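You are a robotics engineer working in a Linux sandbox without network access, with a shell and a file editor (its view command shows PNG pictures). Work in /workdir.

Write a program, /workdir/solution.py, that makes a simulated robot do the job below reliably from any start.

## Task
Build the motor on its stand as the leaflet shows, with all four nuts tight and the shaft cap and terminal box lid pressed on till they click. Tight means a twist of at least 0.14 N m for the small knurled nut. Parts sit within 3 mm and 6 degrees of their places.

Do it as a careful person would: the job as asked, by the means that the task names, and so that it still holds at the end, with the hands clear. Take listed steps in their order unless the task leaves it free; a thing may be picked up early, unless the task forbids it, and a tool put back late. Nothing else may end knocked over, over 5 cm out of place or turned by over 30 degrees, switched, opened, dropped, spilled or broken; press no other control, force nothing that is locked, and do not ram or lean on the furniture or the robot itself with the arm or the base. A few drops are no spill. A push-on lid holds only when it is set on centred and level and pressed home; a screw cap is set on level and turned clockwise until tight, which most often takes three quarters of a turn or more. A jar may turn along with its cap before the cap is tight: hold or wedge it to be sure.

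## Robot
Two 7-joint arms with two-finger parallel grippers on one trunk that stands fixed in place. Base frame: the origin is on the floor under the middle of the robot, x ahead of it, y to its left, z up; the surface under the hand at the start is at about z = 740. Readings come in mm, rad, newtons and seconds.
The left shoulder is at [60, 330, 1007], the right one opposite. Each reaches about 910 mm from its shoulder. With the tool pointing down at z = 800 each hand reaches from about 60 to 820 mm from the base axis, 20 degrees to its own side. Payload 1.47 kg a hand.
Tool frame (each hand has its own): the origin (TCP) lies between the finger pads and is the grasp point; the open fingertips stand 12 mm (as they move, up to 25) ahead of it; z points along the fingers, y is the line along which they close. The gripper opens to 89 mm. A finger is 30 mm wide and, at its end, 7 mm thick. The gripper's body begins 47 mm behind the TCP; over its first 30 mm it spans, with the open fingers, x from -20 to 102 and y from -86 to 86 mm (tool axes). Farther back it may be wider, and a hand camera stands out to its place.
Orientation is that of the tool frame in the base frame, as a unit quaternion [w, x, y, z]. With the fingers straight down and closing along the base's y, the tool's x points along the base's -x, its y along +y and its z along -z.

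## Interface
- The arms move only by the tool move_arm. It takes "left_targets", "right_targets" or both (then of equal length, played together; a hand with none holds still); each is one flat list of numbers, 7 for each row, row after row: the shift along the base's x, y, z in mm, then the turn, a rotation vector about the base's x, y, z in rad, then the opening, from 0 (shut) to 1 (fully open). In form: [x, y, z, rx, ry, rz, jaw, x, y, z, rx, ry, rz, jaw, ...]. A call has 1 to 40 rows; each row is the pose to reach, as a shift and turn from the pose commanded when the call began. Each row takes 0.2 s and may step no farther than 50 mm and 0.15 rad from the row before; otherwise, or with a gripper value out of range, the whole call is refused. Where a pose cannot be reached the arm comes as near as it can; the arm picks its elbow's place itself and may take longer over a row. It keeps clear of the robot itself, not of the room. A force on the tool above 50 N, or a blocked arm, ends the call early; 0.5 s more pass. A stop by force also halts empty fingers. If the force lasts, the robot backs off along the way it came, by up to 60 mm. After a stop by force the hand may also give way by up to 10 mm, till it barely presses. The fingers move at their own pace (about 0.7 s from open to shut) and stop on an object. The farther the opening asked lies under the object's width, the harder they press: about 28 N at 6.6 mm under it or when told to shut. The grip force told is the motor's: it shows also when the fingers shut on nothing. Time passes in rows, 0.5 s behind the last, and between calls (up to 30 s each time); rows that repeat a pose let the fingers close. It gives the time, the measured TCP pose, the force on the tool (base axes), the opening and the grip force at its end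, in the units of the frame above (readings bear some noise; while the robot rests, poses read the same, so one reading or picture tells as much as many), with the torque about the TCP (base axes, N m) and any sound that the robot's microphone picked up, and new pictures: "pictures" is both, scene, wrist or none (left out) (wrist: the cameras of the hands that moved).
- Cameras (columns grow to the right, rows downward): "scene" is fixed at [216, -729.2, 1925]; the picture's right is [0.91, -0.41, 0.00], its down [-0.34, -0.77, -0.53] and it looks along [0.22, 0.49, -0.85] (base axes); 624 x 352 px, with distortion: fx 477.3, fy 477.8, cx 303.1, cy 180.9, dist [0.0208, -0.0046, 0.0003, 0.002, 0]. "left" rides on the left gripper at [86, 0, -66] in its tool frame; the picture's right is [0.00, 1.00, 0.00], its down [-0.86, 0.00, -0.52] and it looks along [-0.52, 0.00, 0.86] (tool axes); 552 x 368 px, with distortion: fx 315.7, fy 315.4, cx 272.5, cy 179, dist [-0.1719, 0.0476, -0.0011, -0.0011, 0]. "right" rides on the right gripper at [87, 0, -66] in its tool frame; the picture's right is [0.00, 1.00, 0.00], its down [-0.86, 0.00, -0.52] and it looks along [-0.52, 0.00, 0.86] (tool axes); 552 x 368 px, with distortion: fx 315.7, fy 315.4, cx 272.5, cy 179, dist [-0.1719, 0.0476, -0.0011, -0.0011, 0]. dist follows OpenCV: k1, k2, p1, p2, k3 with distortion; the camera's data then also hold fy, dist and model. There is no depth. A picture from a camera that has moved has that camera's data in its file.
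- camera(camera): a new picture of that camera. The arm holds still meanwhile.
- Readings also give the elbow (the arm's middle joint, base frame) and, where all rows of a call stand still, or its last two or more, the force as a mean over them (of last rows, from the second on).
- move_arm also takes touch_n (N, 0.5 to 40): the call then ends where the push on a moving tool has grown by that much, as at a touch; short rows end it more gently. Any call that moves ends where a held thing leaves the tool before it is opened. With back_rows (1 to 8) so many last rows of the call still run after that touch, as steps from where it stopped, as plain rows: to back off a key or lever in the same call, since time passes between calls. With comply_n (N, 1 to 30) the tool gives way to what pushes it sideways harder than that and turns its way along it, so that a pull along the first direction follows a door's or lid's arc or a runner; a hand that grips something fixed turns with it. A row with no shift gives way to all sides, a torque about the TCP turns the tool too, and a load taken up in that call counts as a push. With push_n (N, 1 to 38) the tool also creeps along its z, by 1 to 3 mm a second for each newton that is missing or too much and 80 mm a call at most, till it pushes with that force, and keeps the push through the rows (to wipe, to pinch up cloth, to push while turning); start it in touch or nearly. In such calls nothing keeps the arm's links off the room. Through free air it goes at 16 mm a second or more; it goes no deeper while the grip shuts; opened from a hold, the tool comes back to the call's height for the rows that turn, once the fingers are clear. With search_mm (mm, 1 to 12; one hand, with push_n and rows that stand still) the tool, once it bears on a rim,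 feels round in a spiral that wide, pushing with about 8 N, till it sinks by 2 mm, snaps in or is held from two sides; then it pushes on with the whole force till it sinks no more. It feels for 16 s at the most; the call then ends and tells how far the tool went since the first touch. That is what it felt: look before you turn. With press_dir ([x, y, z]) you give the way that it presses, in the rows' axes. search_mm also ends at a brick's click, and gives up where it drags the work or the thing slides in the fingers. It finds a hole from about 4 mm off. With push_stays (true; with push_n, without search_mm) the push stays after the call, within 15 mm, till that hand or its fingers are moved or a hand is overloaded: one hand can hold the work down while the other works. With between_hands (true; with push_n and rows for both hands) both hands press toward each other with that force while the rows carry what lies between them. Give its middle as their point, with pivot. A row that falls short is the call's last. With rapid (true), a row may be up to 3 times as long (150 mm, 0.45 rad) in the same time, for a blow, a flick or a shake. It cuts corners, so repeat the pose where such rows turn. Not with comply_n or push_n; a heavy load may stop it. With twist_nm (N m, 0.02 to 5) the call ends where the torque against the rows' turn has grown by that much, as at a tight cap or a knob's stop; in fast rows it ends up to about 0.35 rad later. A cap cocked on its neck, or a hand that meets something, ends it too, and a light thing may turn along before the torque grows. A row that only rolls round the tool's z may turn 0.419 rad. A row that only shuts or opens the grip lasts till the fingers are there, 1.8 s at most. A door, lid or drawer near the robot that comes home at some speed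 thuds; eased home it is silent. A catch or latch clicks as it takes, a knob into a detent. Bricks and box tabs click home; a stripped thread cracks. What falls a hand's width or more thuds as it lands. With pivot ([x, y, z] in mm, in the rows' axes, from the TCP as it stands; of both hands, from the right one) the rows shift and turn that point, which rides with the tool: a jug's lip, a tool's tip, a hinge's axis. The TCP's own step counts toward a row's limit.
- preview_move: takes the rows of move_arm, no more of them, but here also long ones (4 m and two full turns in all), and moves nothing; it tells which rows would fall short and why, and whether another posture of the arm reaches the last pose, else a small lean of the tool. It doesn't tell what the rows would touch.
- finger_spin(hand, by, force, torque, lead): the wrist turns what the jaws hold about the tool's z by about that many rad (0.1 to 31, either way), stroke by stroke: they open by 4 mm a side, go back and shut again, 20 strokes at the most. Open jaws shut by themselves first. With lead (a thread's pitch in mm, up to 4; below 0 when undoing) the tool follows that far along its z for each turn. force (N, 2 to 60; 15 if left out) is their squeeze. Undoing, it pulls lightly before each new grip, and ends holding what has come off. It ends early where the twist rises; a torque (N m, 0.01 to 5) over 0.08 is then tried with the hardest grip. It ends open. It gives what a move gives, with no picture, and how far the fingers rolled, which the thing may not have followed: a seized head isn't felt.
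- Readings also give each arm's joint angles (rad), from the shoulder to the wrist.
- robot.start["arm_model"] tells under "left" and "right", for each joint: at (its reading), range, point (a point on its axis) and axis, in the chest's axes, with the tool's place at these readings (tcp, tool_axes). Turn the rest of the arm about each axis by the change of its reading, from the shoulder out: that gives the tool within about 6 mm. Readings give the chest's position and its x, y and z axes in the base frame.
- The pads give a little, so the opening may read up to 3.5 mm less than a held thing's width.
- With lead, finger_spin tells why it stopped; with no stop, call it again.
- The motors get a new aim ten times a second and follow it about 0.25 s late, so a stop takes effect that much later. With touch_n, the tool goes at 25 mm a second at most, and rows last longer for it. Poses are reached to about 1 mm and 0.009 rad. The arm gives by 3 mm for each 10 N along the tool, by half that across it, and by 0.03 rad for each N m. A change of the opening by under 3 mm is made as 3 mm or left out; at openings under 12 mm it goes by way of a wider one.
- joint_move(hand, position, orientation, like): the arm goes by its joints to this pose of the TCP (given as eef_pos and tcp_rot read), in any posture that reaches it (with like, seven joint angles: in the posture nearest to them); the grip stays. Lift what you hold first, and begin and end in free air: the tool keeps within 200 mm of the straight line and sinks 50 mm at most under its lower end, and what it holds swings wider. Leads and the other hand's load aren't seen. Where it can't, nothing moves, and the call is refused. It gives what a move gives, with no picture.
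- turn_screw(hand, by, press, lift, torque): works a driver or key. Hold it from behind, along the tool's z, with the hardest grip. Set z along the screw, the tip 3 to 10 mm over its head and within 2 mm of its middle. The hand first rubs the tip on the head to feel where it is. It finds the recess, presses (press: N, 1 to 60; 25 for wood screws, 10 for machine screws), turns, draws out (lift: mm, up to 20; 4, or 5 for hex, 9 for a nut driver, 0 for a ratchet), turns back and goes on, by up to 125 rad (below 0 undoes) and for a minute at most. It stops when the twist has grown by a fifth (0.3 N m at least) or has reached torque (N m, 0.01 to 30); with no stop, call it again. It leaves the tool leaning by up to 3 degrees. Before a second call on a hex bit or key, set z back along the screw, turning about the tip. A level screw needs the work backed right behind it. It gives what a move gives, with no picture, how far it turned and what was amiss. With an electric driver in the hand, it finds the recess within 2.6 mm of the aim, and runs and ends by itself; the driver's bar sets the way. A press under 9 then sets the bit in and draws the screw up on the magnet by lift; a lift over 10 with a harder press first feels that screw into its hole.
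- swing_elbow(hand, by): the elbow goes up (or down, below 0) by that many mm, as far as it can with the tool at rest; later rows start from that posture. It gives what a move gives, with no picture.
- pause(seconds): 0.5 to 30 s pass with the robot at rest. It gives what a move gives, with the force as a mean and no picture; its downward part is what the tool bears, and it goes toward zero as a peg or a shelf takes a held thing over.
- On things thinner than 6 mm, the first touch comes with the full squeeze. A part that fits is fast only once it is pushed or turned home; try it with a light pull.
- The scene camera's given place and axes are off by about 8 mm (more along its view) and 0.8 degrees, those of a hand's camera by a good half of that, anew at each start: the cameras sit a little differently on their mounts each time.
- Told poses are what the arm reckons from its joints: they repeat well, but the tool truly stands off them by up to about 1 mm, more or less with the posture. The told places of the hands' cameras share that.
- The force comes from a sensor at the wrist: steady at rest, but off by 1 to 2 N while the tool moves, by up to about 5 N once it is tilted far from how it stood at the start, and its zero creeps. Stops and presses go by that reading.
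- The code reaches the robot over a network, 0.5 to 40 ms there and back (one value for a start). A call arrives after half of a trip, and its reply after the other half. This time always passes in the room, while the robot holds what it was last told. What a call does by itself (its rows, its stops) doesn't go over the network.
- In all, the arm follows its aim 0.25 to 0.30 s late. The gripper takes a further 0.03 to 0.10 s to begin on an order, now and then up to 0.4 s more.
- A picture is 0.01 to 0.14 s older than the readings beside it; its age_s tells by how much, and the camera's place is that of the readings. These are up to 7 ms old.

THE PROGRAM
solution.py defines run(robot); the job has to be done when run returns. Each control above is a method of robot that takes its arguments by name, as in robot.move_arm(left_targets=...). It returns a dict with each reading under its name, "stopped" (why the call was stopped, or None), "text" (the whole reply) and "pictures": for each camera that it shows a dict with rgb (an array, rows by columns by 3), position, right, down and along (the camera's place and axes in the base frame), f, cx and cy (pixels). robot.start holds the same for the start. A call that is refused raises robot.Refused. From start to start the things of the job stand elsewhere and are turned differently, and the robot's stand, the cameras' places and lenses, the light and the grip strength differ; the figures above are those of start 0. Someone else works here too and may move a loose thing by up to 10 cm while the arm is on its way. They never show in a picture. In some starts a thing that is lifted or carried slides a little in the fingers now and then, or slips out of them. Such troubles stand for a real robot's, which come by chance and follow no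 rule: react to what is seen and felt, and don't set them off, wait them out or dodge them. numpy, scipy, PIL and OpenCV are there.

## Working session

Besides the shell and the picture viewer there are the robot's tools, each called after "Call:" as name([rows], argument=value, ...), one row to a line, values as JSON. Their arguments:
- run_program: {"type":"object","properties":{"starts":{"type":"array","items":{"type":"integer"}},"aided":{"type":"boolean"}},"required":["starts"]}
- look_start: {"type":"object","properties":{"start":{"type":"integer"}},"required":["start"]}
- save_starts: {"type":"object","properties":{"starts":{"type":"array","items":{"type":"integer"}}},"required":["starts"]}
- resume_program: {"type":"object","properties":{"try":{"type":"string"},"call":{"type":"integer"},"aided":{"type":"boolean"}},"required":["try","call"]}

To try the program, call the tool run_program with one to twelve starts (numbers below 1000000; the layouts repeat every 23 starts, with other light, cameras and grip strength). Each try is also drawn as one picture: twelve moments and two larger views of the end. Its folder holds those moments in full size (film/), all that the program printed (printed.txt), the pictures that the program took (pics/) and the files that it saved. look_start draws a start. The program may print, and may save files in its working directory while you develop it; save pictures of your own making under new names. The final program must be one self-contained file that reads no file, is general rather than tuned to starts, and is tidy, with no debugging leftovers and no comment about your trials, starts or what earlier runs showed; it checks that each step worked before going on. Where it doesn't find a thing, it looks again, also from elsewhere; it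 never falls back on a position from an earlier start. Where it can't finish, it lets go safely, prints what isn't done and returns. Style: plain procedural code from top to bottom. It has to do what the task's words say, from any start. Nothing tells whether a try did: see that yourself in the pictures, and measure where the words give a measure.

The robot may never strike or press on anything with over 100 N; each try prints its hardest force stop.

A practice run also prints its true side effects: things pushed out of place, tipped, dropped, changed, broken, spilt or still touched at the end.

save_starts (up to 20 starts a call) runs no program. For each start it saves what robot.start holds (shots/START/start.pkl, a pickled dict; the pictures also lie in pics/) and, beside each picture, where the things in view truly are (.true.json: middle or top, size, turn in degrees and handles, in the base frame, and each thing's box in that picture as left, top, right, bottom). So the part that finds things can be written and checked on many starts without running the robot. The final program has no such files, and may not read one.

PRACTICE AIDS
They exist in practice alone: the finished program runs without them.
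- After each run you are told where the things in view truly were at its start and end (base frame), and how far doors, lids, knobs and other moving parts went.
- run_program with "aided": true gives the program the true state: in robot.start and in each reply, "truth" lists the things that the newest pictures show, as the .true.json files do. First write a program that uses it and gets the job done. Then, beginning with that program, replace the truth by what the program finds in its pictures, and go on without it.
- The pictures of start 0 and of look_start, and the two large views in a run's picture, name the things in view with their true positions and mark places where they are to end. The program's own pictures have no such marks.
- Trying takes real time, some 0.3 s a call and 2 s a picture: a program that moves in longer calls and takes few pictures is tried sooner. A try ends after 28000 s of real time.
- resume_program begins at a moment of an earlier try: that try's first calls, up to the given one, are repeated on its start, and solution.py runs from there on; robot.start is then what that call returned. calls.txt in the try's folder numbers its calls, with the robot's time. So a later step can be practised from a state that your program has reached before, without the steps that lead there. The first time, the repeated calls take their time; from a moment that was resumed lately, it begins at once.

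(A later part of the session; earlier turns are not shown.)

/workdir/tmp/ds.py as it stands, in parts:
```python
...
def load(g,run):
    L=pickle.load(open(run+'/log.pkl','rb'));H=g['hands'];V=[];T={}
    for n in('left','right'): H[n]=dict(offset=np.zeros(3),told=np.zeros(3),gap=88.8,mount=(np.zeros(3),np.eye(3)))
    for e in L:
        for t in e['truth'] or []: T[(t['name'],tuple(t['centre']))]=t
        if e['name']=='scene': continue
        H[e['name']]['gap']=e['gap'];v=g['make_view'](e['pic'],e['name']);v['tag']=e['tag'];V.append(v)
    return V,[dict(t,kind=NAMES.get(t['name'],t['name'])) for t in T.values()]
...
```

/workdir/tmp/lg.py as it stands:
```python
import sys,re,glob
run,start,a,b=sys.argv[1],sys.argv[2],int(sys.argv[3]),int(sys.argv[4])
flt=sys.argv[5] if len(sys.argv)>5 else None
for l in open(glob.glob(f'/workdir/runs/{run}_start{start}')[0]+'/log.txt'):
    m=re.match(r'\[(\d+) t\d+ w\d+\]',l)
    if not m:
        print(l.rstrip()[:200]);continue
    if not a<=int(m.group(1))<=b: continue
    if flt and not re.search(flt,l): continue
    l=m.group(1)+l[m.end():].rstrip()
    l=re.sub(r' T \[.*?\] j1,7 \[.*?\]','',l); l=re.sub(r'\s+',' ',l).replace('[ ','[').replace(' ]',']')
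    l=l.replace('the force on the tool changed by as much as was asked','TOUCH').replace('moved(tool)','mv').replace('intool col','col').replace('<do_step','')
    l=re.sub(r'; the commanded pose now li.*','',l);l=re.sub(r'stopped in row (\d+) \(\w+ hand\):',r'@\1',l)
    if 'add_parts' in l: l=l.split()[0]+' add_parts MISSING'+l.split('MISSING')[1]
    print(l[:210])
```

```bash
cd /workdir; python3 tmp/lg.py 022 72 200 285 | grep -v 'look_at\|settle<' | cut -c1-230
```

```text
200 L grasp<bring 1 p [563.3 133.5 813.3] tip 48.7 yaw 15/0 gap 30.4 0N F [0.1 -0.2 0.2]
204 L grasp<bring 1 p [564.2 133.1 776.5] tip 11.9 yaw 15/0 gap 30.4 0N F [0.4 -0.2 0.1]
205 L grasp<bring 2 p [564.3 133. 776.7] tip 11.7 yaw 15/0 gap 20.8 28N F [0.3 -0.6 0.4]
206 L rise<grasp 3 p [564.6 132.9 801.7] tip 36.7 yaw 15/0 gap 20.8 28N F [0.4 0.1 -0.6]
206 ** grasp
207 L travel<travel 28 p [647.3 145.3 947.9] tip 182.9 yaw 180/-0 gap 20.8 0N F [0.5 -0.6 0.]
208 L travel<travel 24 p [648.8 146.5 948.4] tip 183.8 yaw 183/-0 gap 5.2 0N F [0.3 -0.2 0.9] @1 the held thing left the tool; the commanded pose is now the measured one
208 !! set_in TROUBLE the nut slipped out of the fingers
208 ** free_hands
209 L travel<travel 25 p [613.4 131.3 1014.8] tip 262.5 yaw 29/-14 gap 88.3 0N F [0.4 -0.4 0.]
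210 L travel<travel 3 p [613. 131.6 1018.] tip 265.7 yaw 23/-15 gap 88.3 0N F [0.8 -0.6 0.2]
212 L travel<travel 23 p [705.2 117.6 1014.3] tip 262.2 yaw 153/-10 gap 88.8 0N F [0. -0.2 0.2]
213 add_parts MISSING ['nut']
213 ** stray_spots nut [[np.float64(622.0), np.float64(116.0), np.float64(788.0)], [np.float64(586.0), np.float64(120.0), np.float64(740.0)], [np.float64(464.0), np.float64(138.0), np.float64(740.0)]]
214 L travel<travel 24 p [609.4 112.2 931.2] tip 178.9 yaw 19/-10 gap 88.3 0N F [0.5 -0.3 0.3]
215 identify nut q 0.57 col 0.91 mv [3.9 0.1 -20.6] z 69.0 lean 180.0 yaw 180.0 at [621.6 116.3] TRUE-est [1.4 -0.3] z 48 tilt 180 yaw -136.0
215 ** look_near
215 ** follow_up
215 ** plan_grasp nut [621.6 116.3 809.] -> left 195 -60 False
216 L travel<travel 22 p [612.3 112.5 955.3] tip 194.4 yaw 146/-46 gap 59.5 0N F [-1.2 0.8 0.8]
217 L travel<travel 11 p [613.4 113.9 866.3] tip 105.4 yaw 195/-60 gap 59.5 0N F [-1.4 1.1 -0.6]
218 identify nut q 0.62 col 0.99 mv [-0. 0.6 -0.1] z 69.0 lean 180.0 yaw 180.0 at [621.7 115.7] TRUE-est [1.3 0.3] z 48 tilt 180 yaw -136.0
218 ** approach
219 L grasp<bring 1 p [613.4 114. 866.4] tip 101.8 yaw 195/-60 gap 30.8 0N F [-1.3 1.1 -0.6]
222 L grasp<bring 1 p [610.1 111.9 837.4] tip 72.8 yaw 195/-60 gap 30.4 0N F [-1.6 1.1 0.4] @1 TOUCH
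223 L rise<grasp 4 p [609.8 111.8 877.1] tip 112.5 yaw 195/-60 gap 30.4 0N F [-1.7 0.8 -0.7]
224 L travel<travel 17 p [400.3 419.8 1060.6] tip 296.0 yaw 231/0 gap 30.4 0N F [0.3 0.1 0.4]
225 L unwind<make_room joint_move p [399.9 420.1 1060.] tip 295.4 yaw 50/-0 gap 30.4 0N F [0.2 -0.3 0.4]
226 L travel<travel 12 p [584.3 103.1 1018.5] tip 266.4 yaw 19/-15 gap 88.8 0N F [0.8 -0.4 0.2]
228 L travel<travel 23 p [677.6 83.1 1013.5] tip 261.4 yaw 149/-10 gap 88.8 0N F [-0.3 0. 0.5]
229 add_parts MISSING []
229 ** stray_spots nut [[np.float64(438.0), np.float64(134.0), np.float64(740.0)], [np.float64(610.0), np.float64(120.0), np.float64(788.0)], [np.float64(636.0), np.float64(116.0), np.float64(788.0)]]
229 ** look_near
229 !! grasp TROUBLE the fingers met something beside the nut
229 ** free_hands
229 ** plan_grasp nut [621.7 115.7 809.] -> left 165 -60 False
230 L travel<travel 13 p [613.4 118.3 866.5] tip 105.7 yaw 165/-60 gap 60.0 0N F [-1.9 0.6 0.5]
231 identify nut q 0.63 col 1.00 mv [-0.3 -0.7 -0.5] z 69.0 lean 180.0 yaw 180.0 at [621.3 116.5] TRUE-est [1.7 -0.5] z 48 tilt 180 yaw -136.0
231 ** approach
232 L grasp<bring 1 p [613.5 118.3 866.6] tip 102.0 yaw 165/-60 gap 30.8 0N F [-2.2 0.7 0.4]
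234 L grasp<bring 1 p [609.9 119.9 837.4] tip 72.8 yaw 165/-60 gap 30.8 0N F [-2.2 1.8 1.6] @1 TOUCH
235 L rise<grasp 4 p [610. 120.3 877.5] tip 112.9 yaw 165/-60 gap 30.8 0N F [-2. 1.5 -0.1]
236 L travel<travel 23 p [588.1 106. 1000.1] tip 248.0 yaw 37/-21 gap 88.8 0N F [0.8 -0.3 0.1]
237 L travel<travel 5 p [585. 103.9 1018.6] tip 266.5 yaw 19/-15 gap 88.8 0N F [0.8 -0.2 0.2]
239 L travel<travel 23 p [676.9 84.1 1014.1] tip 262.0 yaw 149/-10 gap 88.8 0N F [-0.2 -0.4 0.6]
240 add_parts MISSING []
240 ** stray_spots nut [[np.float64(437.0), np.float64(132.0), np.float64(740.0)], [np.float64(613.0), np.float64(126.0), np.float64(788.0)]]
240 ** look_near
240 !! grasp TROUBLE the fingers met something beside the nut
240 ** free_hands
240 ** plan_grasp nut [450.1 135.1 740.] -> left 150 0 True
241 L travel<travel 12 p [450.5 135.1 813.4] tip 52.6 yaw 150/0 gap 60.0 0N F [0. 0.3 0.]
242 identify nut q 0.93 col 1.00 mv [1.9 1. -0.] z 0.0 lean 0.0 yaw 0.0 at [451.2 133.3] TRUE-est [0.8 -0.3] z 0 tilt 0 yaw -129.0
242 ** approach
243 L grasp<bring 1 p [451.3 134.8 813.9] tip 49.3 yaw 150/0 gap 30.8 0N F [0.2 -0.1 -0.1]
245 L grasp<bring 1 p [451.7 133.3 776.8] tip 12.2 yaw 150/0 gap 30.8 0N F [0.3 -0.4 0.1]
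246 L grasp<bring 2 p [451.7 133.4 776.9] tip 11.9 yaw 150/0 gap 20.8 28N F [0.1 -0.2 0.3]
247 L rise<grasp 3 p [452.3 133.1 802.] tip 37.0 yaw 150/0 gap 20.8 28N F [0.3 -0.1 -0.2]
247 ** grasp
248 L travel<travel 30 p [716.7 155.4 907.3] tip 142.3 yaw 317/-0 gap 20.8 28N F [0.1 -0.4 -0.3]
249 fit measure_hold<line_up nut q 0.63 n 71 mv [-0.7 0. -0.] z 130.2 lean 0.1 yaw 167.0 at [715.8 155.2] TRUE-est [1.2 -0.2] z 130 tilt 0 yaw 38.0
249 fit measure_hold<line_up nut q 0.63 n 71 mv [0. 0. 0.1] z 131.1 lean 0.1 yaw 167.0 at [715.3 155.7] TRUE-est [1.7 -0.7] z 130 tilt 0 yaw 38.0
249 ** measure_hold held [-0.1 0. 36.9] level -0.0
249 fit follow_stand<line_up stand q 0.64 n 647 mv [0.1 -0.6 0.] z -0.0 lean 0.0 yaw 5.9 at [687.2 120.3] TRUE-est [1.7 -0.6] z 0 tilt 0 yaw 6.0
249 fit follow_stand<line_up stand q 0.64 n 647 mv [0.1 -0.6 0.] z -0.0 lean 0.0 yaw 5.9 at [687.2 120.3] TRUE-est [1.7 -0.6] z 0 tilt 0 yaw 6.0
253 L lower<feel_in 6 p [716.6 155.6 890.9] tip 125.9 yaw 317/-0 gap 19.9 28N F [0.4 -0.9 0.4] @4 TOUCH
253 ** lower nut foot 113.8
254 L roll<start_thread 13 p [716.5 155.4 890.] tip 125.0 yaw 21/-0 gap 19.9 28N F [2.9 -1.4 2.7]
255 L start_thread<set_in 8 p [716.5 155.4 890.] tip 125.0 yaw 21/-0 gap 19.9 28N F [1.4 0. 0.3] @7 TOUCH
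255 ** start_thread True foot 112.9
256 L roll<screw_down 14 p [716.3 155.9 890.3] tip 125.6 yaw 317/-0 gap 29.2 0N F [0.1 -0.4 -0.4]
258 L roll<screw_down 14 p [717.1 155.3 887.3] tip 122.3 yaw 21/0 gap 19.9 18N F [-0.1 -3.1 0.2]
259 L roll<screw_down 14 p [717.2 156.2 889.3] tip 124.6 yaw 317/0 gap 29.5 0N F [0.1 0.2 -0.1]
260 L roll<screw_down 14 p [716.1 154.9 887.7] tip 122.7 yaw 21/0 gap 19.9 17N F [-2.3 -2.1 -0.2]
261 L roll<screw_down 14 p [716.5 156.5 887.7] tip 123.0 yaw 317/0 gap 29.5 0N F [-0.2 0. 0.1]
262 L roll<screw_down 14 p [716.6 155.1 887.3] tip 122.3 yaw 21/0 gap 19.9 17N F [-0.6 -2.8 0.]
263 L roll<screw_down 14 p [717. 155.9 888.8] tip 124.1 yaw 317/0 gap 29.5 0N F [0.2 0. -0.2]
264 L roll<screw_down 14 p [716.6 155.2 887.6] tip 122.6 yaw 21/0 gap 19.9 18N F [0.4 -3.8 0.1]
265 L roll<screw_down 14 p [717.5 155.9 888.1] tip 123.4 yaw 317/0 gap 29.5 0N F [0.4 -0.2 -0.1]
266 L roll<screw_down 14 p [716.6 155.4 887.] tip 122.0 yaw 21/0 gap 19.9 18N F [-0.6 -3.3 -0.1]
267 L roll<screw_down 14 p [717.3 156.5 889.] tip 124.3 yaw 317/0 gap 29.5 0N F [-0.1 -0.4 0.]
268 L roll<screw_down 14 p [716.4 155.4 887.6] tip 122.6 yaw 21/0 gap 19.9 18N F [0.3 -3.1 -0.2]
269 L roll<screw_down 14 p [716.6 155.9 888.3] tip 123.6 yaw 317/0 gap 29.5 0N F [0.5 0.1 -0.3]
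270 L roll<screw_down 14 p [717.1 155.3 888.] tip 123.0 yaw 173/-0 gap 19.9 17N F [-0.9 0.4 0.] @9 the torque grew by the amount asked; the commanded pose is now the measured one
271 L screw_down<set_in finger_spin p [717.3 155.2 888.] tip 123.4 yaw 156/-0 gap 31.2 0N F [0.1 -0.3 -0.2] fingers rolled: 0.017 | strokes: 2 | stopped: the twist at the wrist rose to the torque asked for
272 L open_fingers<set_in 2 p [717.3 155.2 888.] tip 124.0 yaw 156/-0 gap 39.1 0N F [0.3 -0.3 0.]
272 ** set_in
273 L travel<travel 2 p [716.1 156.1 918.5] tip 154.5 yaw 156/-0 gap 39.1 0N F [0. 0. -0.4]
274 fit follow_stand<find_in_place stand q 0.82 n 533 mv [-0.3 0.2 -0.] z -0.0 lean 0.0 yaw 5.9 at [686.8 120.3] TRUE-est [2.1 -0.5] z 0 tilt 0 yaw 6.0
274 fit follow_stand<find_in_place stand q 0.67 n 547 mv [-0.1 0. -0.] z -0.0 lean 0.0 yaw 6.0 at [688.1 120.4] TRUE-est [0.8 -0.6] z 0 tilt 0 yaw 6.0
274 fit find_in_place<follow_up nut q 0.95 n 102 mv [0.2 0. -0.] z 107.5 lean 0.0 yaw 5.9 at [715.6 155.4] TRUE-est [1.4 -0.4] z 108 tilt 0 yaw 13.0
274 fit find_in_place<follow_up nut q 0.99 n 102 mv [0.1 -0. 1.5] z 108.0 lean 1.5 yaw 5.9 at [715.5 155.5] TRUE-est [1.2 -0.3] z 108 tilt 0 yaw 13.0
274 ** find_in_place nut 107.5 True fast True
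274 ** follow_up
274 === STEP 8 nut
274 ** plan_grasp nut [621.3 116.5 809.] -> right -0 30 False
275 L travel<travel 13 p [400.6 420.2 1060.7] tip 296.7 yaw 186/0 gap 39.1 0N F [0.6 0. 0.]
276 R travel<travel 18 p [622.1 116. 865.2] tip 104.4 yaw -0/30 gap 60.0 0N F [1.4 0.2 0.2]
277 identify nut q 0.21 col 0.48 mv [-5.1 16.9 15.3] z 58.3 lean 90.0 yaw -78.5 at [633.3 133.4] TRUE-est [-12.4 -7.1] z 48 tilt 180 yaw -136.0
277 ** plan_grasp nut [633.3 133.4 798.3] -> right -79 -60 False
278 R travel<travel 24 p [642.9 110.4 879.3] tip 118.7 yaw -75/-60 gap 61.2 2N F [2. 0.5 17.8]
278 !! approach TROUBLE the right hand didn't get to where it was sent
279 R open_fingers<free_hands 2 p [641. 110.7 879.6] tip 120.9 yaw -75/-60 gap 69.1 0N F [-1.6 0. 2.6]
280 R rise<free_hands 5 p [638.6 108. 915.9] tip 157.2 yaw -78/-60 gap 69.1 0N F [1.2 0. 1.7]
280 ** free_hands
280 ** plan_grasp nut [633.3 133.4 798.3] -> right -79 -60 False
281 R travel<travel 3 p [641.2 111.4 878.5] tip 117.9 yaw -76/-61 gap 61.2 2N F [1.7 2.3 17.]
281 !! approach TROUBLE the right hand didn't get to where it was sent
282 R open_fingers<free_hands 2 p [639.1 111.8 880.] tip 121.2 yaw -76/-61 gap 68.8 0N F [-0.3 0.5 2.1]
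283 R rise<free_hands 5 p [638.8 108.4 914.7] tip 156.0 yaw -79/-60 gap 69.1 0N F [1.3 0.2 1.5]
283 ** free_hands
283 ** plan_grasp nut [633.3 133.4 798.3] -> right -79 -60 False
284 R travel<travel 3 p [641.9 110.5 878.5] tip 117.9 yaw -76/-61 gap 61.2 2N F [1.5 1.1 16.6]
284 !! approach TROUBLE the right hand didn't get to where it was sent
285 R open_fingers<free_hands 2 p [640.4 111. 879.7] tip 121.0 yaw -76/-61 gap 69.1 0N F [-1.4 -0.5 3.2]
```

```bash
cd /workdir; python3 tmp/lg.py 022 200 335 372 | grep -v 'settle<\|stray\|add_parts' | cut -c1-200; ls runs/022_start200/dbg | grep -E '^03[4-6].*jpg'
```

```text
335 R rise<grasp 3 p [399.4 -176.8 790.9] tip 25.9 yaw -270/0 gap 18.4 4N F [-0.9 0.1 0.2]
335 ** grasp
336 R travel<line_up 15 p [571.7 4.1 949.5] tip 184.5 yaw -257/-0 gap 18.4 5N F [-0.7 0.2 0.3]
336 INJECT TROUBLE drop seal
337 R travel<line_up 2 p [571.6 4.1 950.] tip 185.2 yaw -257/-0 gap 28.1 0N F [-0.6 0.3 0.3]
338 R travel<line_up 2 p [571.6 4.1 950.] tip 185.0 yaw -257/-0 gap 16.7 0N F [-0.6 0.1 0.2]
338 !! set_in TROUBLE the seal slipped out of the fingers
338 ** free_hands
339 R travel<travel 14 p [399.2 -421.1 1060.2] tip 295.2 yaw -305/0 gap 16.7 0N F [-0.4 0.3 0.6]
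340 L travel<travel 14 p [531.9 -0.4 1018.2] tip 266.1 yaw 7/-14 gap 88.7 0N F [0.6 0.9 -0.5]
342 L travel<travel 23 p [617.6 -38.6 1014.3] tip 262.2 yaw 138/-10 gap 88.7 0N F [0.4 0. -0.5]
344 L travel<travel 23 p [687.3 97.7 882.4] tip 130.3 yaw 31/-10 gap 88.7 0N F [0.5 0.8 -0.7]
345 identify seal q 0.36 col 0.32 mv [20. -3.1 -6.9] z 10.4 lean 90.0 yaw 119.4 at [683.1 92.7] TRUE-est [-71.2 -166.2] z -4 tilt 90 yaw 115.0
346 L travel<travel 6 p [646.6 77.6 959.2] tip 207.1 yaw 18/-5 gap 88.7 0N F [0.5 0.6 -0.5]
347 identify seal q 0.43 col 1.00 mv [12.9 3.7 -9.2] z 86.5 lean 90.0 yaw 118.5 at [658.9 86.5] TRUE-est [-47. -160.] z -4 tilt 90 yaw 115.0
347 ** look_near
347 ** follow_up
347 ** plan_grasp seal [658.9 86.5 826.5] -> left 119 -60 False
348 L travel<travel 22 p [652.7 98.9 893.9] tip 133.0 yaw 119/-60 gap 59.6 0N F [-0.6 -4. 0.2]
349 identify seal q 0.39 col 1.00 mv [-2.7 -12.2 -4.8] z 86.5 lean 90.0 yaw 119.7 at [667. 97.1] TRUE-est [-55. -170.6] z -4 tilt 90 yaw 115.0
349 ** plan_grasp seal [667. 97.1 826.5] -> left 120 -60 False
350 L travel<travel 2 p [659.5 108.3 894.4] tip 133.5 yaw 120/-60 gap 59.6 0N F [-0.5 -3.9 0.1]
351 identify seal q 0.52 col 1.00 mv [6.3 -10.3 11.] z 86.5 lean 90.0 yaw -151.1 at [682.2 91.3] TRUE-est [-68.7 -159.3] z -4 tilt 90 yaw 115.0
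351 ** plan_grasp seal [682.2 91.3 826.5] -> left 209 0 False
352 L travel<travel 22 p [677.9 89.6 889.2] tip 128.3 yaw 209/0 gap 59.6 0N F [0.6 0.5 -0.4]
353 identify seal q 0.16 col 0.36 mv [9.6 4. 0.] z 86.5 lean 90.0 yaw -144.3 at [692.5 92.4] TRUE-est [-79.3 -160.] z -4 tilt 90 yaw 115.0
354 L travel<travel 26 p [629.4 71.4 992.8] tip 240.7 yaw 52/-8 gap 88.7 0N F [0.5 0.1 -0.4]
355 L travel<travel 7 p [619.2 68.7 1014.3] tip 262.2 yaw 19/-10 gap 88.7 0N F [0.4 0.6 -0.5]
357 L travel<travel 23 p [712.3 68.4 1017.9] tip 265.8 yaw 149/-15 gap 88.7 0N F [0.5 -0.5 -0.2]
359 L travel<travel 23 p [650.2 84.2 958.4] tip 206.3 yaw 19/-5 gap 88.7 0N F [0.7 0.4 -0.3]
360 identify seal q 0.44 col 1.00 mv [6.7 0.6 -9.8] z 86.5 lean 90.0 yaw 122.0 at [669. 92.1] TRUE-est [-56.9 -165.5] z -4 tilt 90 yaw 115.0
360 ** look_near
360 ** plan_grasp seal [669. 92.1 826.5] -> left 122 -60 False
361 L travel<travel 22 p [661.1 104.2 894.3] tip 133.4 yaw 122/-60 gap 59.6 0N F [-0.4 -4. 0.5]
362 identify seal q 0.40 col 1.00 mv [-2.9 5.8 -5.] z 86.5 lean 90.0 yaw 119.7 at [661.1 93.8] TRUE-est [-49.1 -167.3] z -4 tilt 90 yaw 115.0
362 ** plan_grasp seal [661.1 93.8 826.5] -> left 120 -60 False
363 L travel<travel 2 p [653.8 106.5 894.1] tip 133.2 yaw 120/-60 gap 59.6 0N F [-0.4 -4. 0.4]
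364 identify seal q 0.38 col 1.00 mv [2.2 2. 3.8] z 86.5 lean 90.0 yaw 118.0 at [661.5 89.1] TRUE-est [-49.6 -162.6] z -4 tilt 90 yaw 115.0
364 ** approach
365 L grasp<bring 1 p [653.9 106.4 894.] tip 129.4 yaw 120/-60 gap 30.8 0N F [-0.3 -4. 0.4]
368 L grasp<bring 1 p [652.1 104.4 842.2] tip 77.6 yaw 118/-60 gap 30.8 0N F [-0.4 -4.1 0.5]
369 L grasp<bring 2 p [652.1 104.4 842.2] tip 77.2 yaw 118/-60 gap 16.7 0N F [-0.5 -4. 0.5]
369 !! grasp TROUBLE the fingers didn't get hold of the seal
370 L open_fingers<free_hands 2 p [652.1 104.4 842.2] tip 77.3 yaw 118/-60 gap 24.8 0N F [-0.5 -4. 0.5]
371 L rise<free_hands 5 p [651.7 104.8 892.4] tip 127.5 yaw 118/-60 gap 24.8 0N F [-0.5 -4. 0.3]
371 ** free_hands
371 ** plan_grasp seal [661.5 89.1 826.5] -> left 298 30 False
372 L travel<travel 22 p [656.8 98.5 955.] tip 194.1 yaw 231/-4 gap 59.6 0N F [0.6 0.3 -0.6]
0345_identify_seal_60.jpg
0347_identify_seal_61.jpg
0349_identify_seal_62.jpg
0351_identify_seal_63.jpg
0353_identify_seal_64.jpg
0360_identify_seal_65.jpg
0362_identify_seal_66.jpg
0364_identify_seal_67.jpg
```

```bash
cd /workdir; python3 tmp/lg.py 022 201 43 140 | grep -v 'settle<\|stray\|add_parts\|travel<\|\*\* approach\|free_hands\|follow_stand' | cut -c1-170 | awk 'NR<24 || NR>62'
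```

```text
43 INJECT TROUBLE drop washer
45 !! set_in TROUBLE the washer slipped out of the fingers
53 identify washer q 0.19 col 0.53 mv [-19.3 11.8 -3.5] z 0.0 lean 0.0 yaw 0.0 at [591.9 146.4] TRUE-est [-82.9 -44.4] z 0 tilt 0 yaw -71.0
55 identify washer q 0.18 col 0.99 mv [-14.3 -15.6 -2.6] z 0.0 lean 0.0 yaw 0.0 at [581.8 5.7] TRUE-est [-72.8 96.3] z 0 tilt 0 yaw -71.0
57 identify washer q 0.95 col 1.00 mv [-0.1 0.9 -0.] z 0.0 lean 0.0 yaw 0.0 at [508.9 101.9] TRUE-est [0.1 0.1] z 0 tilt 0 yaw -71.0
57 ** look_near
57 ** follow_up
57 ** plan_grasp washer [508.9 101.9 740.] -> left 90 0 True
59 identify washer q 0.79 col 1.00 mv [-0.7 -0.2 -0.] z 0.0 lean 0.0 yaw 0.0 at [509.2 102.6] TRUE-est [-0.2 -0.6] z 0 tilt 0 yaw -71.0
60 L grasp<bring 1 p [507.8 102.1 794.9] tip 30.8 yaw 90/0 gap 38.3 0N F [-0.3 -0.5 0.6]
63 L grasp<bring 1 p [508.3 101.9 764.5] tip 0.4 yaw 90/0 gap 38.3 0N F [-0.5 -0.2 1.2] @1 TOUCH
64 L grasp<bring 2 p [509.8 101.3 767.2] tip 2.3 yaw 90/0 gap 13.2 0N F [0.6 0.2 5.1]
64 !! grasp TROUBLE the fingers didn't get hold of the washer
66 ** plan_grasp washer [509.2 102.6 740.] -> right -45 0 True
69 identify washer q 0.71 col 1.00 mv [0.7 -2.5 0.] z 0.0 lean 0.0 yaw 0.0 at [506.9 101.3] TRUE-est [-0.9 0.7] z 0 tilt 0 yaw -72.0
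70 R grasp<bring 1 p [508.7 102.9 795.] tip 31.0 yaw -45/0 gap 38.9 0N F [0. -0.2 -0.1]
72 R grasp<bring 1 p [507.3 101. 764.3] tip 0.3 yaw -45/0 gap 39.3 0N F [-1.4 -1.6 4.2]
73 R grasp<bring 1 p [507.3 101. 764.3] tip 0.3 yaw -45/0 gap 39.3 1N F [-1.1 -2. 6.3]
74 R grasp<bring 2 p [507.8 101.7 767.1] tip 2.2 yaw -45/0 gap 13.2 2N F [-3.2 -4.1 13.]
74 !! grasp TROUBLE the fingers didn't get hold of the washer
76 ** plan_grasp washer [506.9 101.3 740.] -> left 60 0 True
79 identify washer q 0.76 col 1.00 mv [-0.9 0.6 -0.] z 0.0 lean 0.0 yaw 0.0 at [506.9 102.3] TRUE-est [-0.9 -0.3] z 0 tilt 0 yaw -72.0
80 L grasp<bring 1 p [505.9 101.5 795.2] tip 31.1 yaw 60/0 gap 38.3 0N F [-0.4 -0.2 0.6]
138 ** measure_hold held [9.1 -0. 25.2] level 5.1
```

```bash
cd /workdir; python3 tmp/lg.py 022 201 80 146 'grasp<|plan_grasp|rise<|measure_hold|lower|find_in_place' | cut -c1-170
```

```text
80 L grasp<bring 1 p [505.9 101.5 795.2] tip 31.1 yaw 60/0 gap 38.3 0N F [-0.4 -0.2 0.6]
82 L grasp<bring 1 p [506.6 102. 764.2] tip 0.1 yaw 60/0 gap 38.3 0N F [-1. 0.8 2.6]
83 L grasp<bring 1 p [506.6 102. 764.2] tip 0.1 yaw 60/0 gap 38.3 0N F [-1.5 0.8 5.]
84 L grasp<bring 2 p [508.1 101. 767.1] tip 2.1 yaw 60/0 gap 13.9 0N F [-0.6 0.1 8.6]
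86 L rise<free_hands 5 p [505.9 101.7 812.3] tip 47.3 yaw 60/0 gap 22.1 0N F [-0.3 -0.2 0.1]
86 ** plan_grasp washer [506.9 102.3 740.] -> right -15 0 True
90 R grasp<bring 1 p [505.8 101.3 793.7] tip 29.7 yaw -15/0 gap 38.9 0N F [-0.2 -0.2 0.]
93 R grasp<bring 1 p [505.2 102.4 764.4] tip 0.4 yaw -15/0 gap 38.9 0N F [-1.1 -1.3 3.5]
94 R grasp<bring 1 p [505.2 102.6 764.3] tip 0.3 yaw -15/0 gap 39.3 1N F [-1.6 -2. 5.1]
95 R grasp<bring 2 p [506.2 104.4 767.] tip 2.0 yaw -15/0 gap 13.9 0N F [-1. -0.6 8.]
97 R rise<free_hands 5 p [504.6 101.4 811.] tip 46.0 yaw -15/0 gap 22.1 0N F [0.3 0. -0.2]
97 ** plan_grasp washer [505.3 102.4 740.] -> left 105 0 True
101 L grasp<bring 1 p [505.1 102.7 795.4] tip 31.4 yaw 105/0 gap 39.3 0N F [-0.2 -0.2 0.5]
106 L grasp<bring 1 p [504. 99.7 764.2] tip 0.2 yaw 105/0 gap 39.3 0N F [-1.2 0.4 2.8]
107 L grasp<bring 2 p [504.4 99.4 767.1] tip 2.2 yaw 105/0 gap 13.2 0N F [-1.1 0. 8.1]
109 L rise<free_hands 5 p [504. 100.5 813.] tip 48.0 yaw 105/0 gap 21.4 0N F [-0.1 -0.3 0.4]
109 ** plan_grasp washer [504.7 99.2 740.] -> left 30 5 True
112 L grasp<bring 1 p [509.9 102.1 795.8] tip 31.7 yaw 30/5 gap 38.3 0N F [-0.3 -0.1 0.5]
114 L grasp<bring 1 p [508.9 103.3 765.4] tip 1.3 yaw 30/5 gap 38.3 0N F [-0.9 0.3 3.1]
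115 L grasp<bring 2 p [510.1 103.1 768.1] tip 3.1 yaw 30/5 gap 13.9 1N F [-1.7 1.5 8.9]
117 L rise<free_hands 5 p [508.9 103. 814.] tip 49.0 yaw 30/5 gap 21.4 0N F [-0.2 -0.3 0.4]
117 ** plan_grasp washer [503.6 100.1 740.] -> right -45 0 True
121 R grasp<bring 1 p [502.9 99.7 793.4] tip 29.4 yaw -45/0 gap 39.3 0N F [0. 0. 0.2]
123 R grasp<bring 1 p [503.1 100.1 764.3] tip 0.3 yaw -45/0 gap 39.3 0N F [-0.8 -0.9 3.1]
124 R grasp<bring 1 p [503.2 100.1 764.3] tip 0.3 yaw -45/0 gap 39.3 0N F [-1.7 -0.5 4.8]
125 R grasp<bring 2 p [504.3 100.5 767.2] tip 2.2 yaw -45/0 gap 13.9 0N F [-0.3 0.3 8.7]
127 R rise<free_hands 5 p [502.6 98.9 810.6] tip 45.6 yaw -45/0 gap 22.1 0N F [0.2 -0.3 -0.1]
127 ** plan_grasp washer [503.5 99.4 740.] -> left 30 5 True
131 L grasp<bring 1 p [509.9 102.6 796.6] tip 32.5 yaw 30/5 gap 38.3 0N F [-0.2 -0.5 0.3]
134 L grasp<bring 1 p [509.2 103.7 765.6] tip 1.5 yaw 30/5 gap 38.3 0N F [-0.1 -0.6 0.8] @1 TOUCH
135 L grasp<bring 2 p [509.3 103.7 766.1] tip 1.3 yaw 30/5 gap 27.7 28N F [0.1 -1. 2.4]
136 L rise<grasp 3 p [509.2 103.9 790.4] tip 25.6 yaw 30/5 gap 27.7 28N F [-0.2 -0.4 0.]
138 fit measure_hold<line_up washer q 0.60 n 86 mv [0.2 -0. -0.] z 74.2 lean 0.2 yaw -30.6 at [630.8 -26.5] TRUE-est [-0.8 0.5] z 74 tilt 1 yaw -107.0
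138 fit measure_hold<line_up washer q 0.61 n 86 mv [0. -0.1 0.2] z 74.0 lean 0.2 yaw -30.6 at [631. -26.5] TRUE-est [-1. 0.5] z 74 tilt 1 yaw -107.0
138 ** measure_hold held [9.1 -0. 25.2] level 5.1
142 L lower<feel_in 7 p [638.2 -27.4 824.5] tip 59.7 yaw -1/5 gap 27.7 28N F [-0.1 -0.6 0.8] @5 TOUCH
142 ** lower washer foot 58.5
143 L lower<press_home 6 p [638.8 -27.6 824.3] tip 59.5 yaw -1/5 gap 27.7 28N F [-0.1 -0.7 1.2] @4 TOUCH
143 ** lower washer foot 58.3
146 fit follow_stand<find_in_place stand q 0.71 n 1225 mv [0.4 0.1 -0.] z 0.0 lean 0.0 yaw -90.6 at [631.3 -26.7] TRUE-est [-0.3 -0.2] z 0 tilt 0 yaw -91.0
146 fit follow_stand<find_in_place stand q 0.71 n 1225 mv [0.4 0.1 -0.] z 0.0 lean 0.0 yaw -90.6 at [631.3 -26.7] TRUE-est [-0.3 -0.2] z 0 tilt 0 yaw -91.0
146 fit find_in_place<follow_up washer q 0.37 n 69 mv [-0.2 -0.3 -0.] z 48.1 lean 0.0 yaw -90.6 at [631.5 -27.] TRUE-est [-0.5 0.] z 48 tilt 0 yaw -105.0
146 fit find_in_place<follow_up washer q 0.26 n 77 mv [0.1 0. 0.6] z 55.7 lean 1.1 yaw -90.6 at [637.3 -29.7] TRUE-est [-6.3 2.7] z 48 tilt 0 yaw -105.0
146 ** find_in_place washer 48.0 True fast False
146 ** plan_grasp bearing [513.5 -106.4 740.] -> right -30 0 True
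```

```bash
cd /workdir; python3 - <<'EOF'
import cv2,glob,pickle,numpy as np
ims=[]
for run,calls in (('201',(183,185)),('202',(168,170)),('204',(48,50)),('205',(89,91)),('200',(341,343))):
    fs=[f for f in sorted(glob.glob(f'runs/022_start{run}/dbg/*.pkl')) if int(f[-8:-4])>=calls[0]-2][:2]
    for f in fs:
        d=pickle.load(open(f,'rb'));im=cv2.imdecode(d['png'],1)[::-1,::-1,::-1].copy();cv2.putText(im,run+' '+f[-8:-4],(5,20),0,.6,(0,255,255),2);ims.append(im)
ims=ims[:9]
cv2.imwrite('tmp/o.jpg',np.vstack([np.hstack(ims[i:i+3]) for i in(0,3,6)]))
EOF
```

```text
(no output)
```

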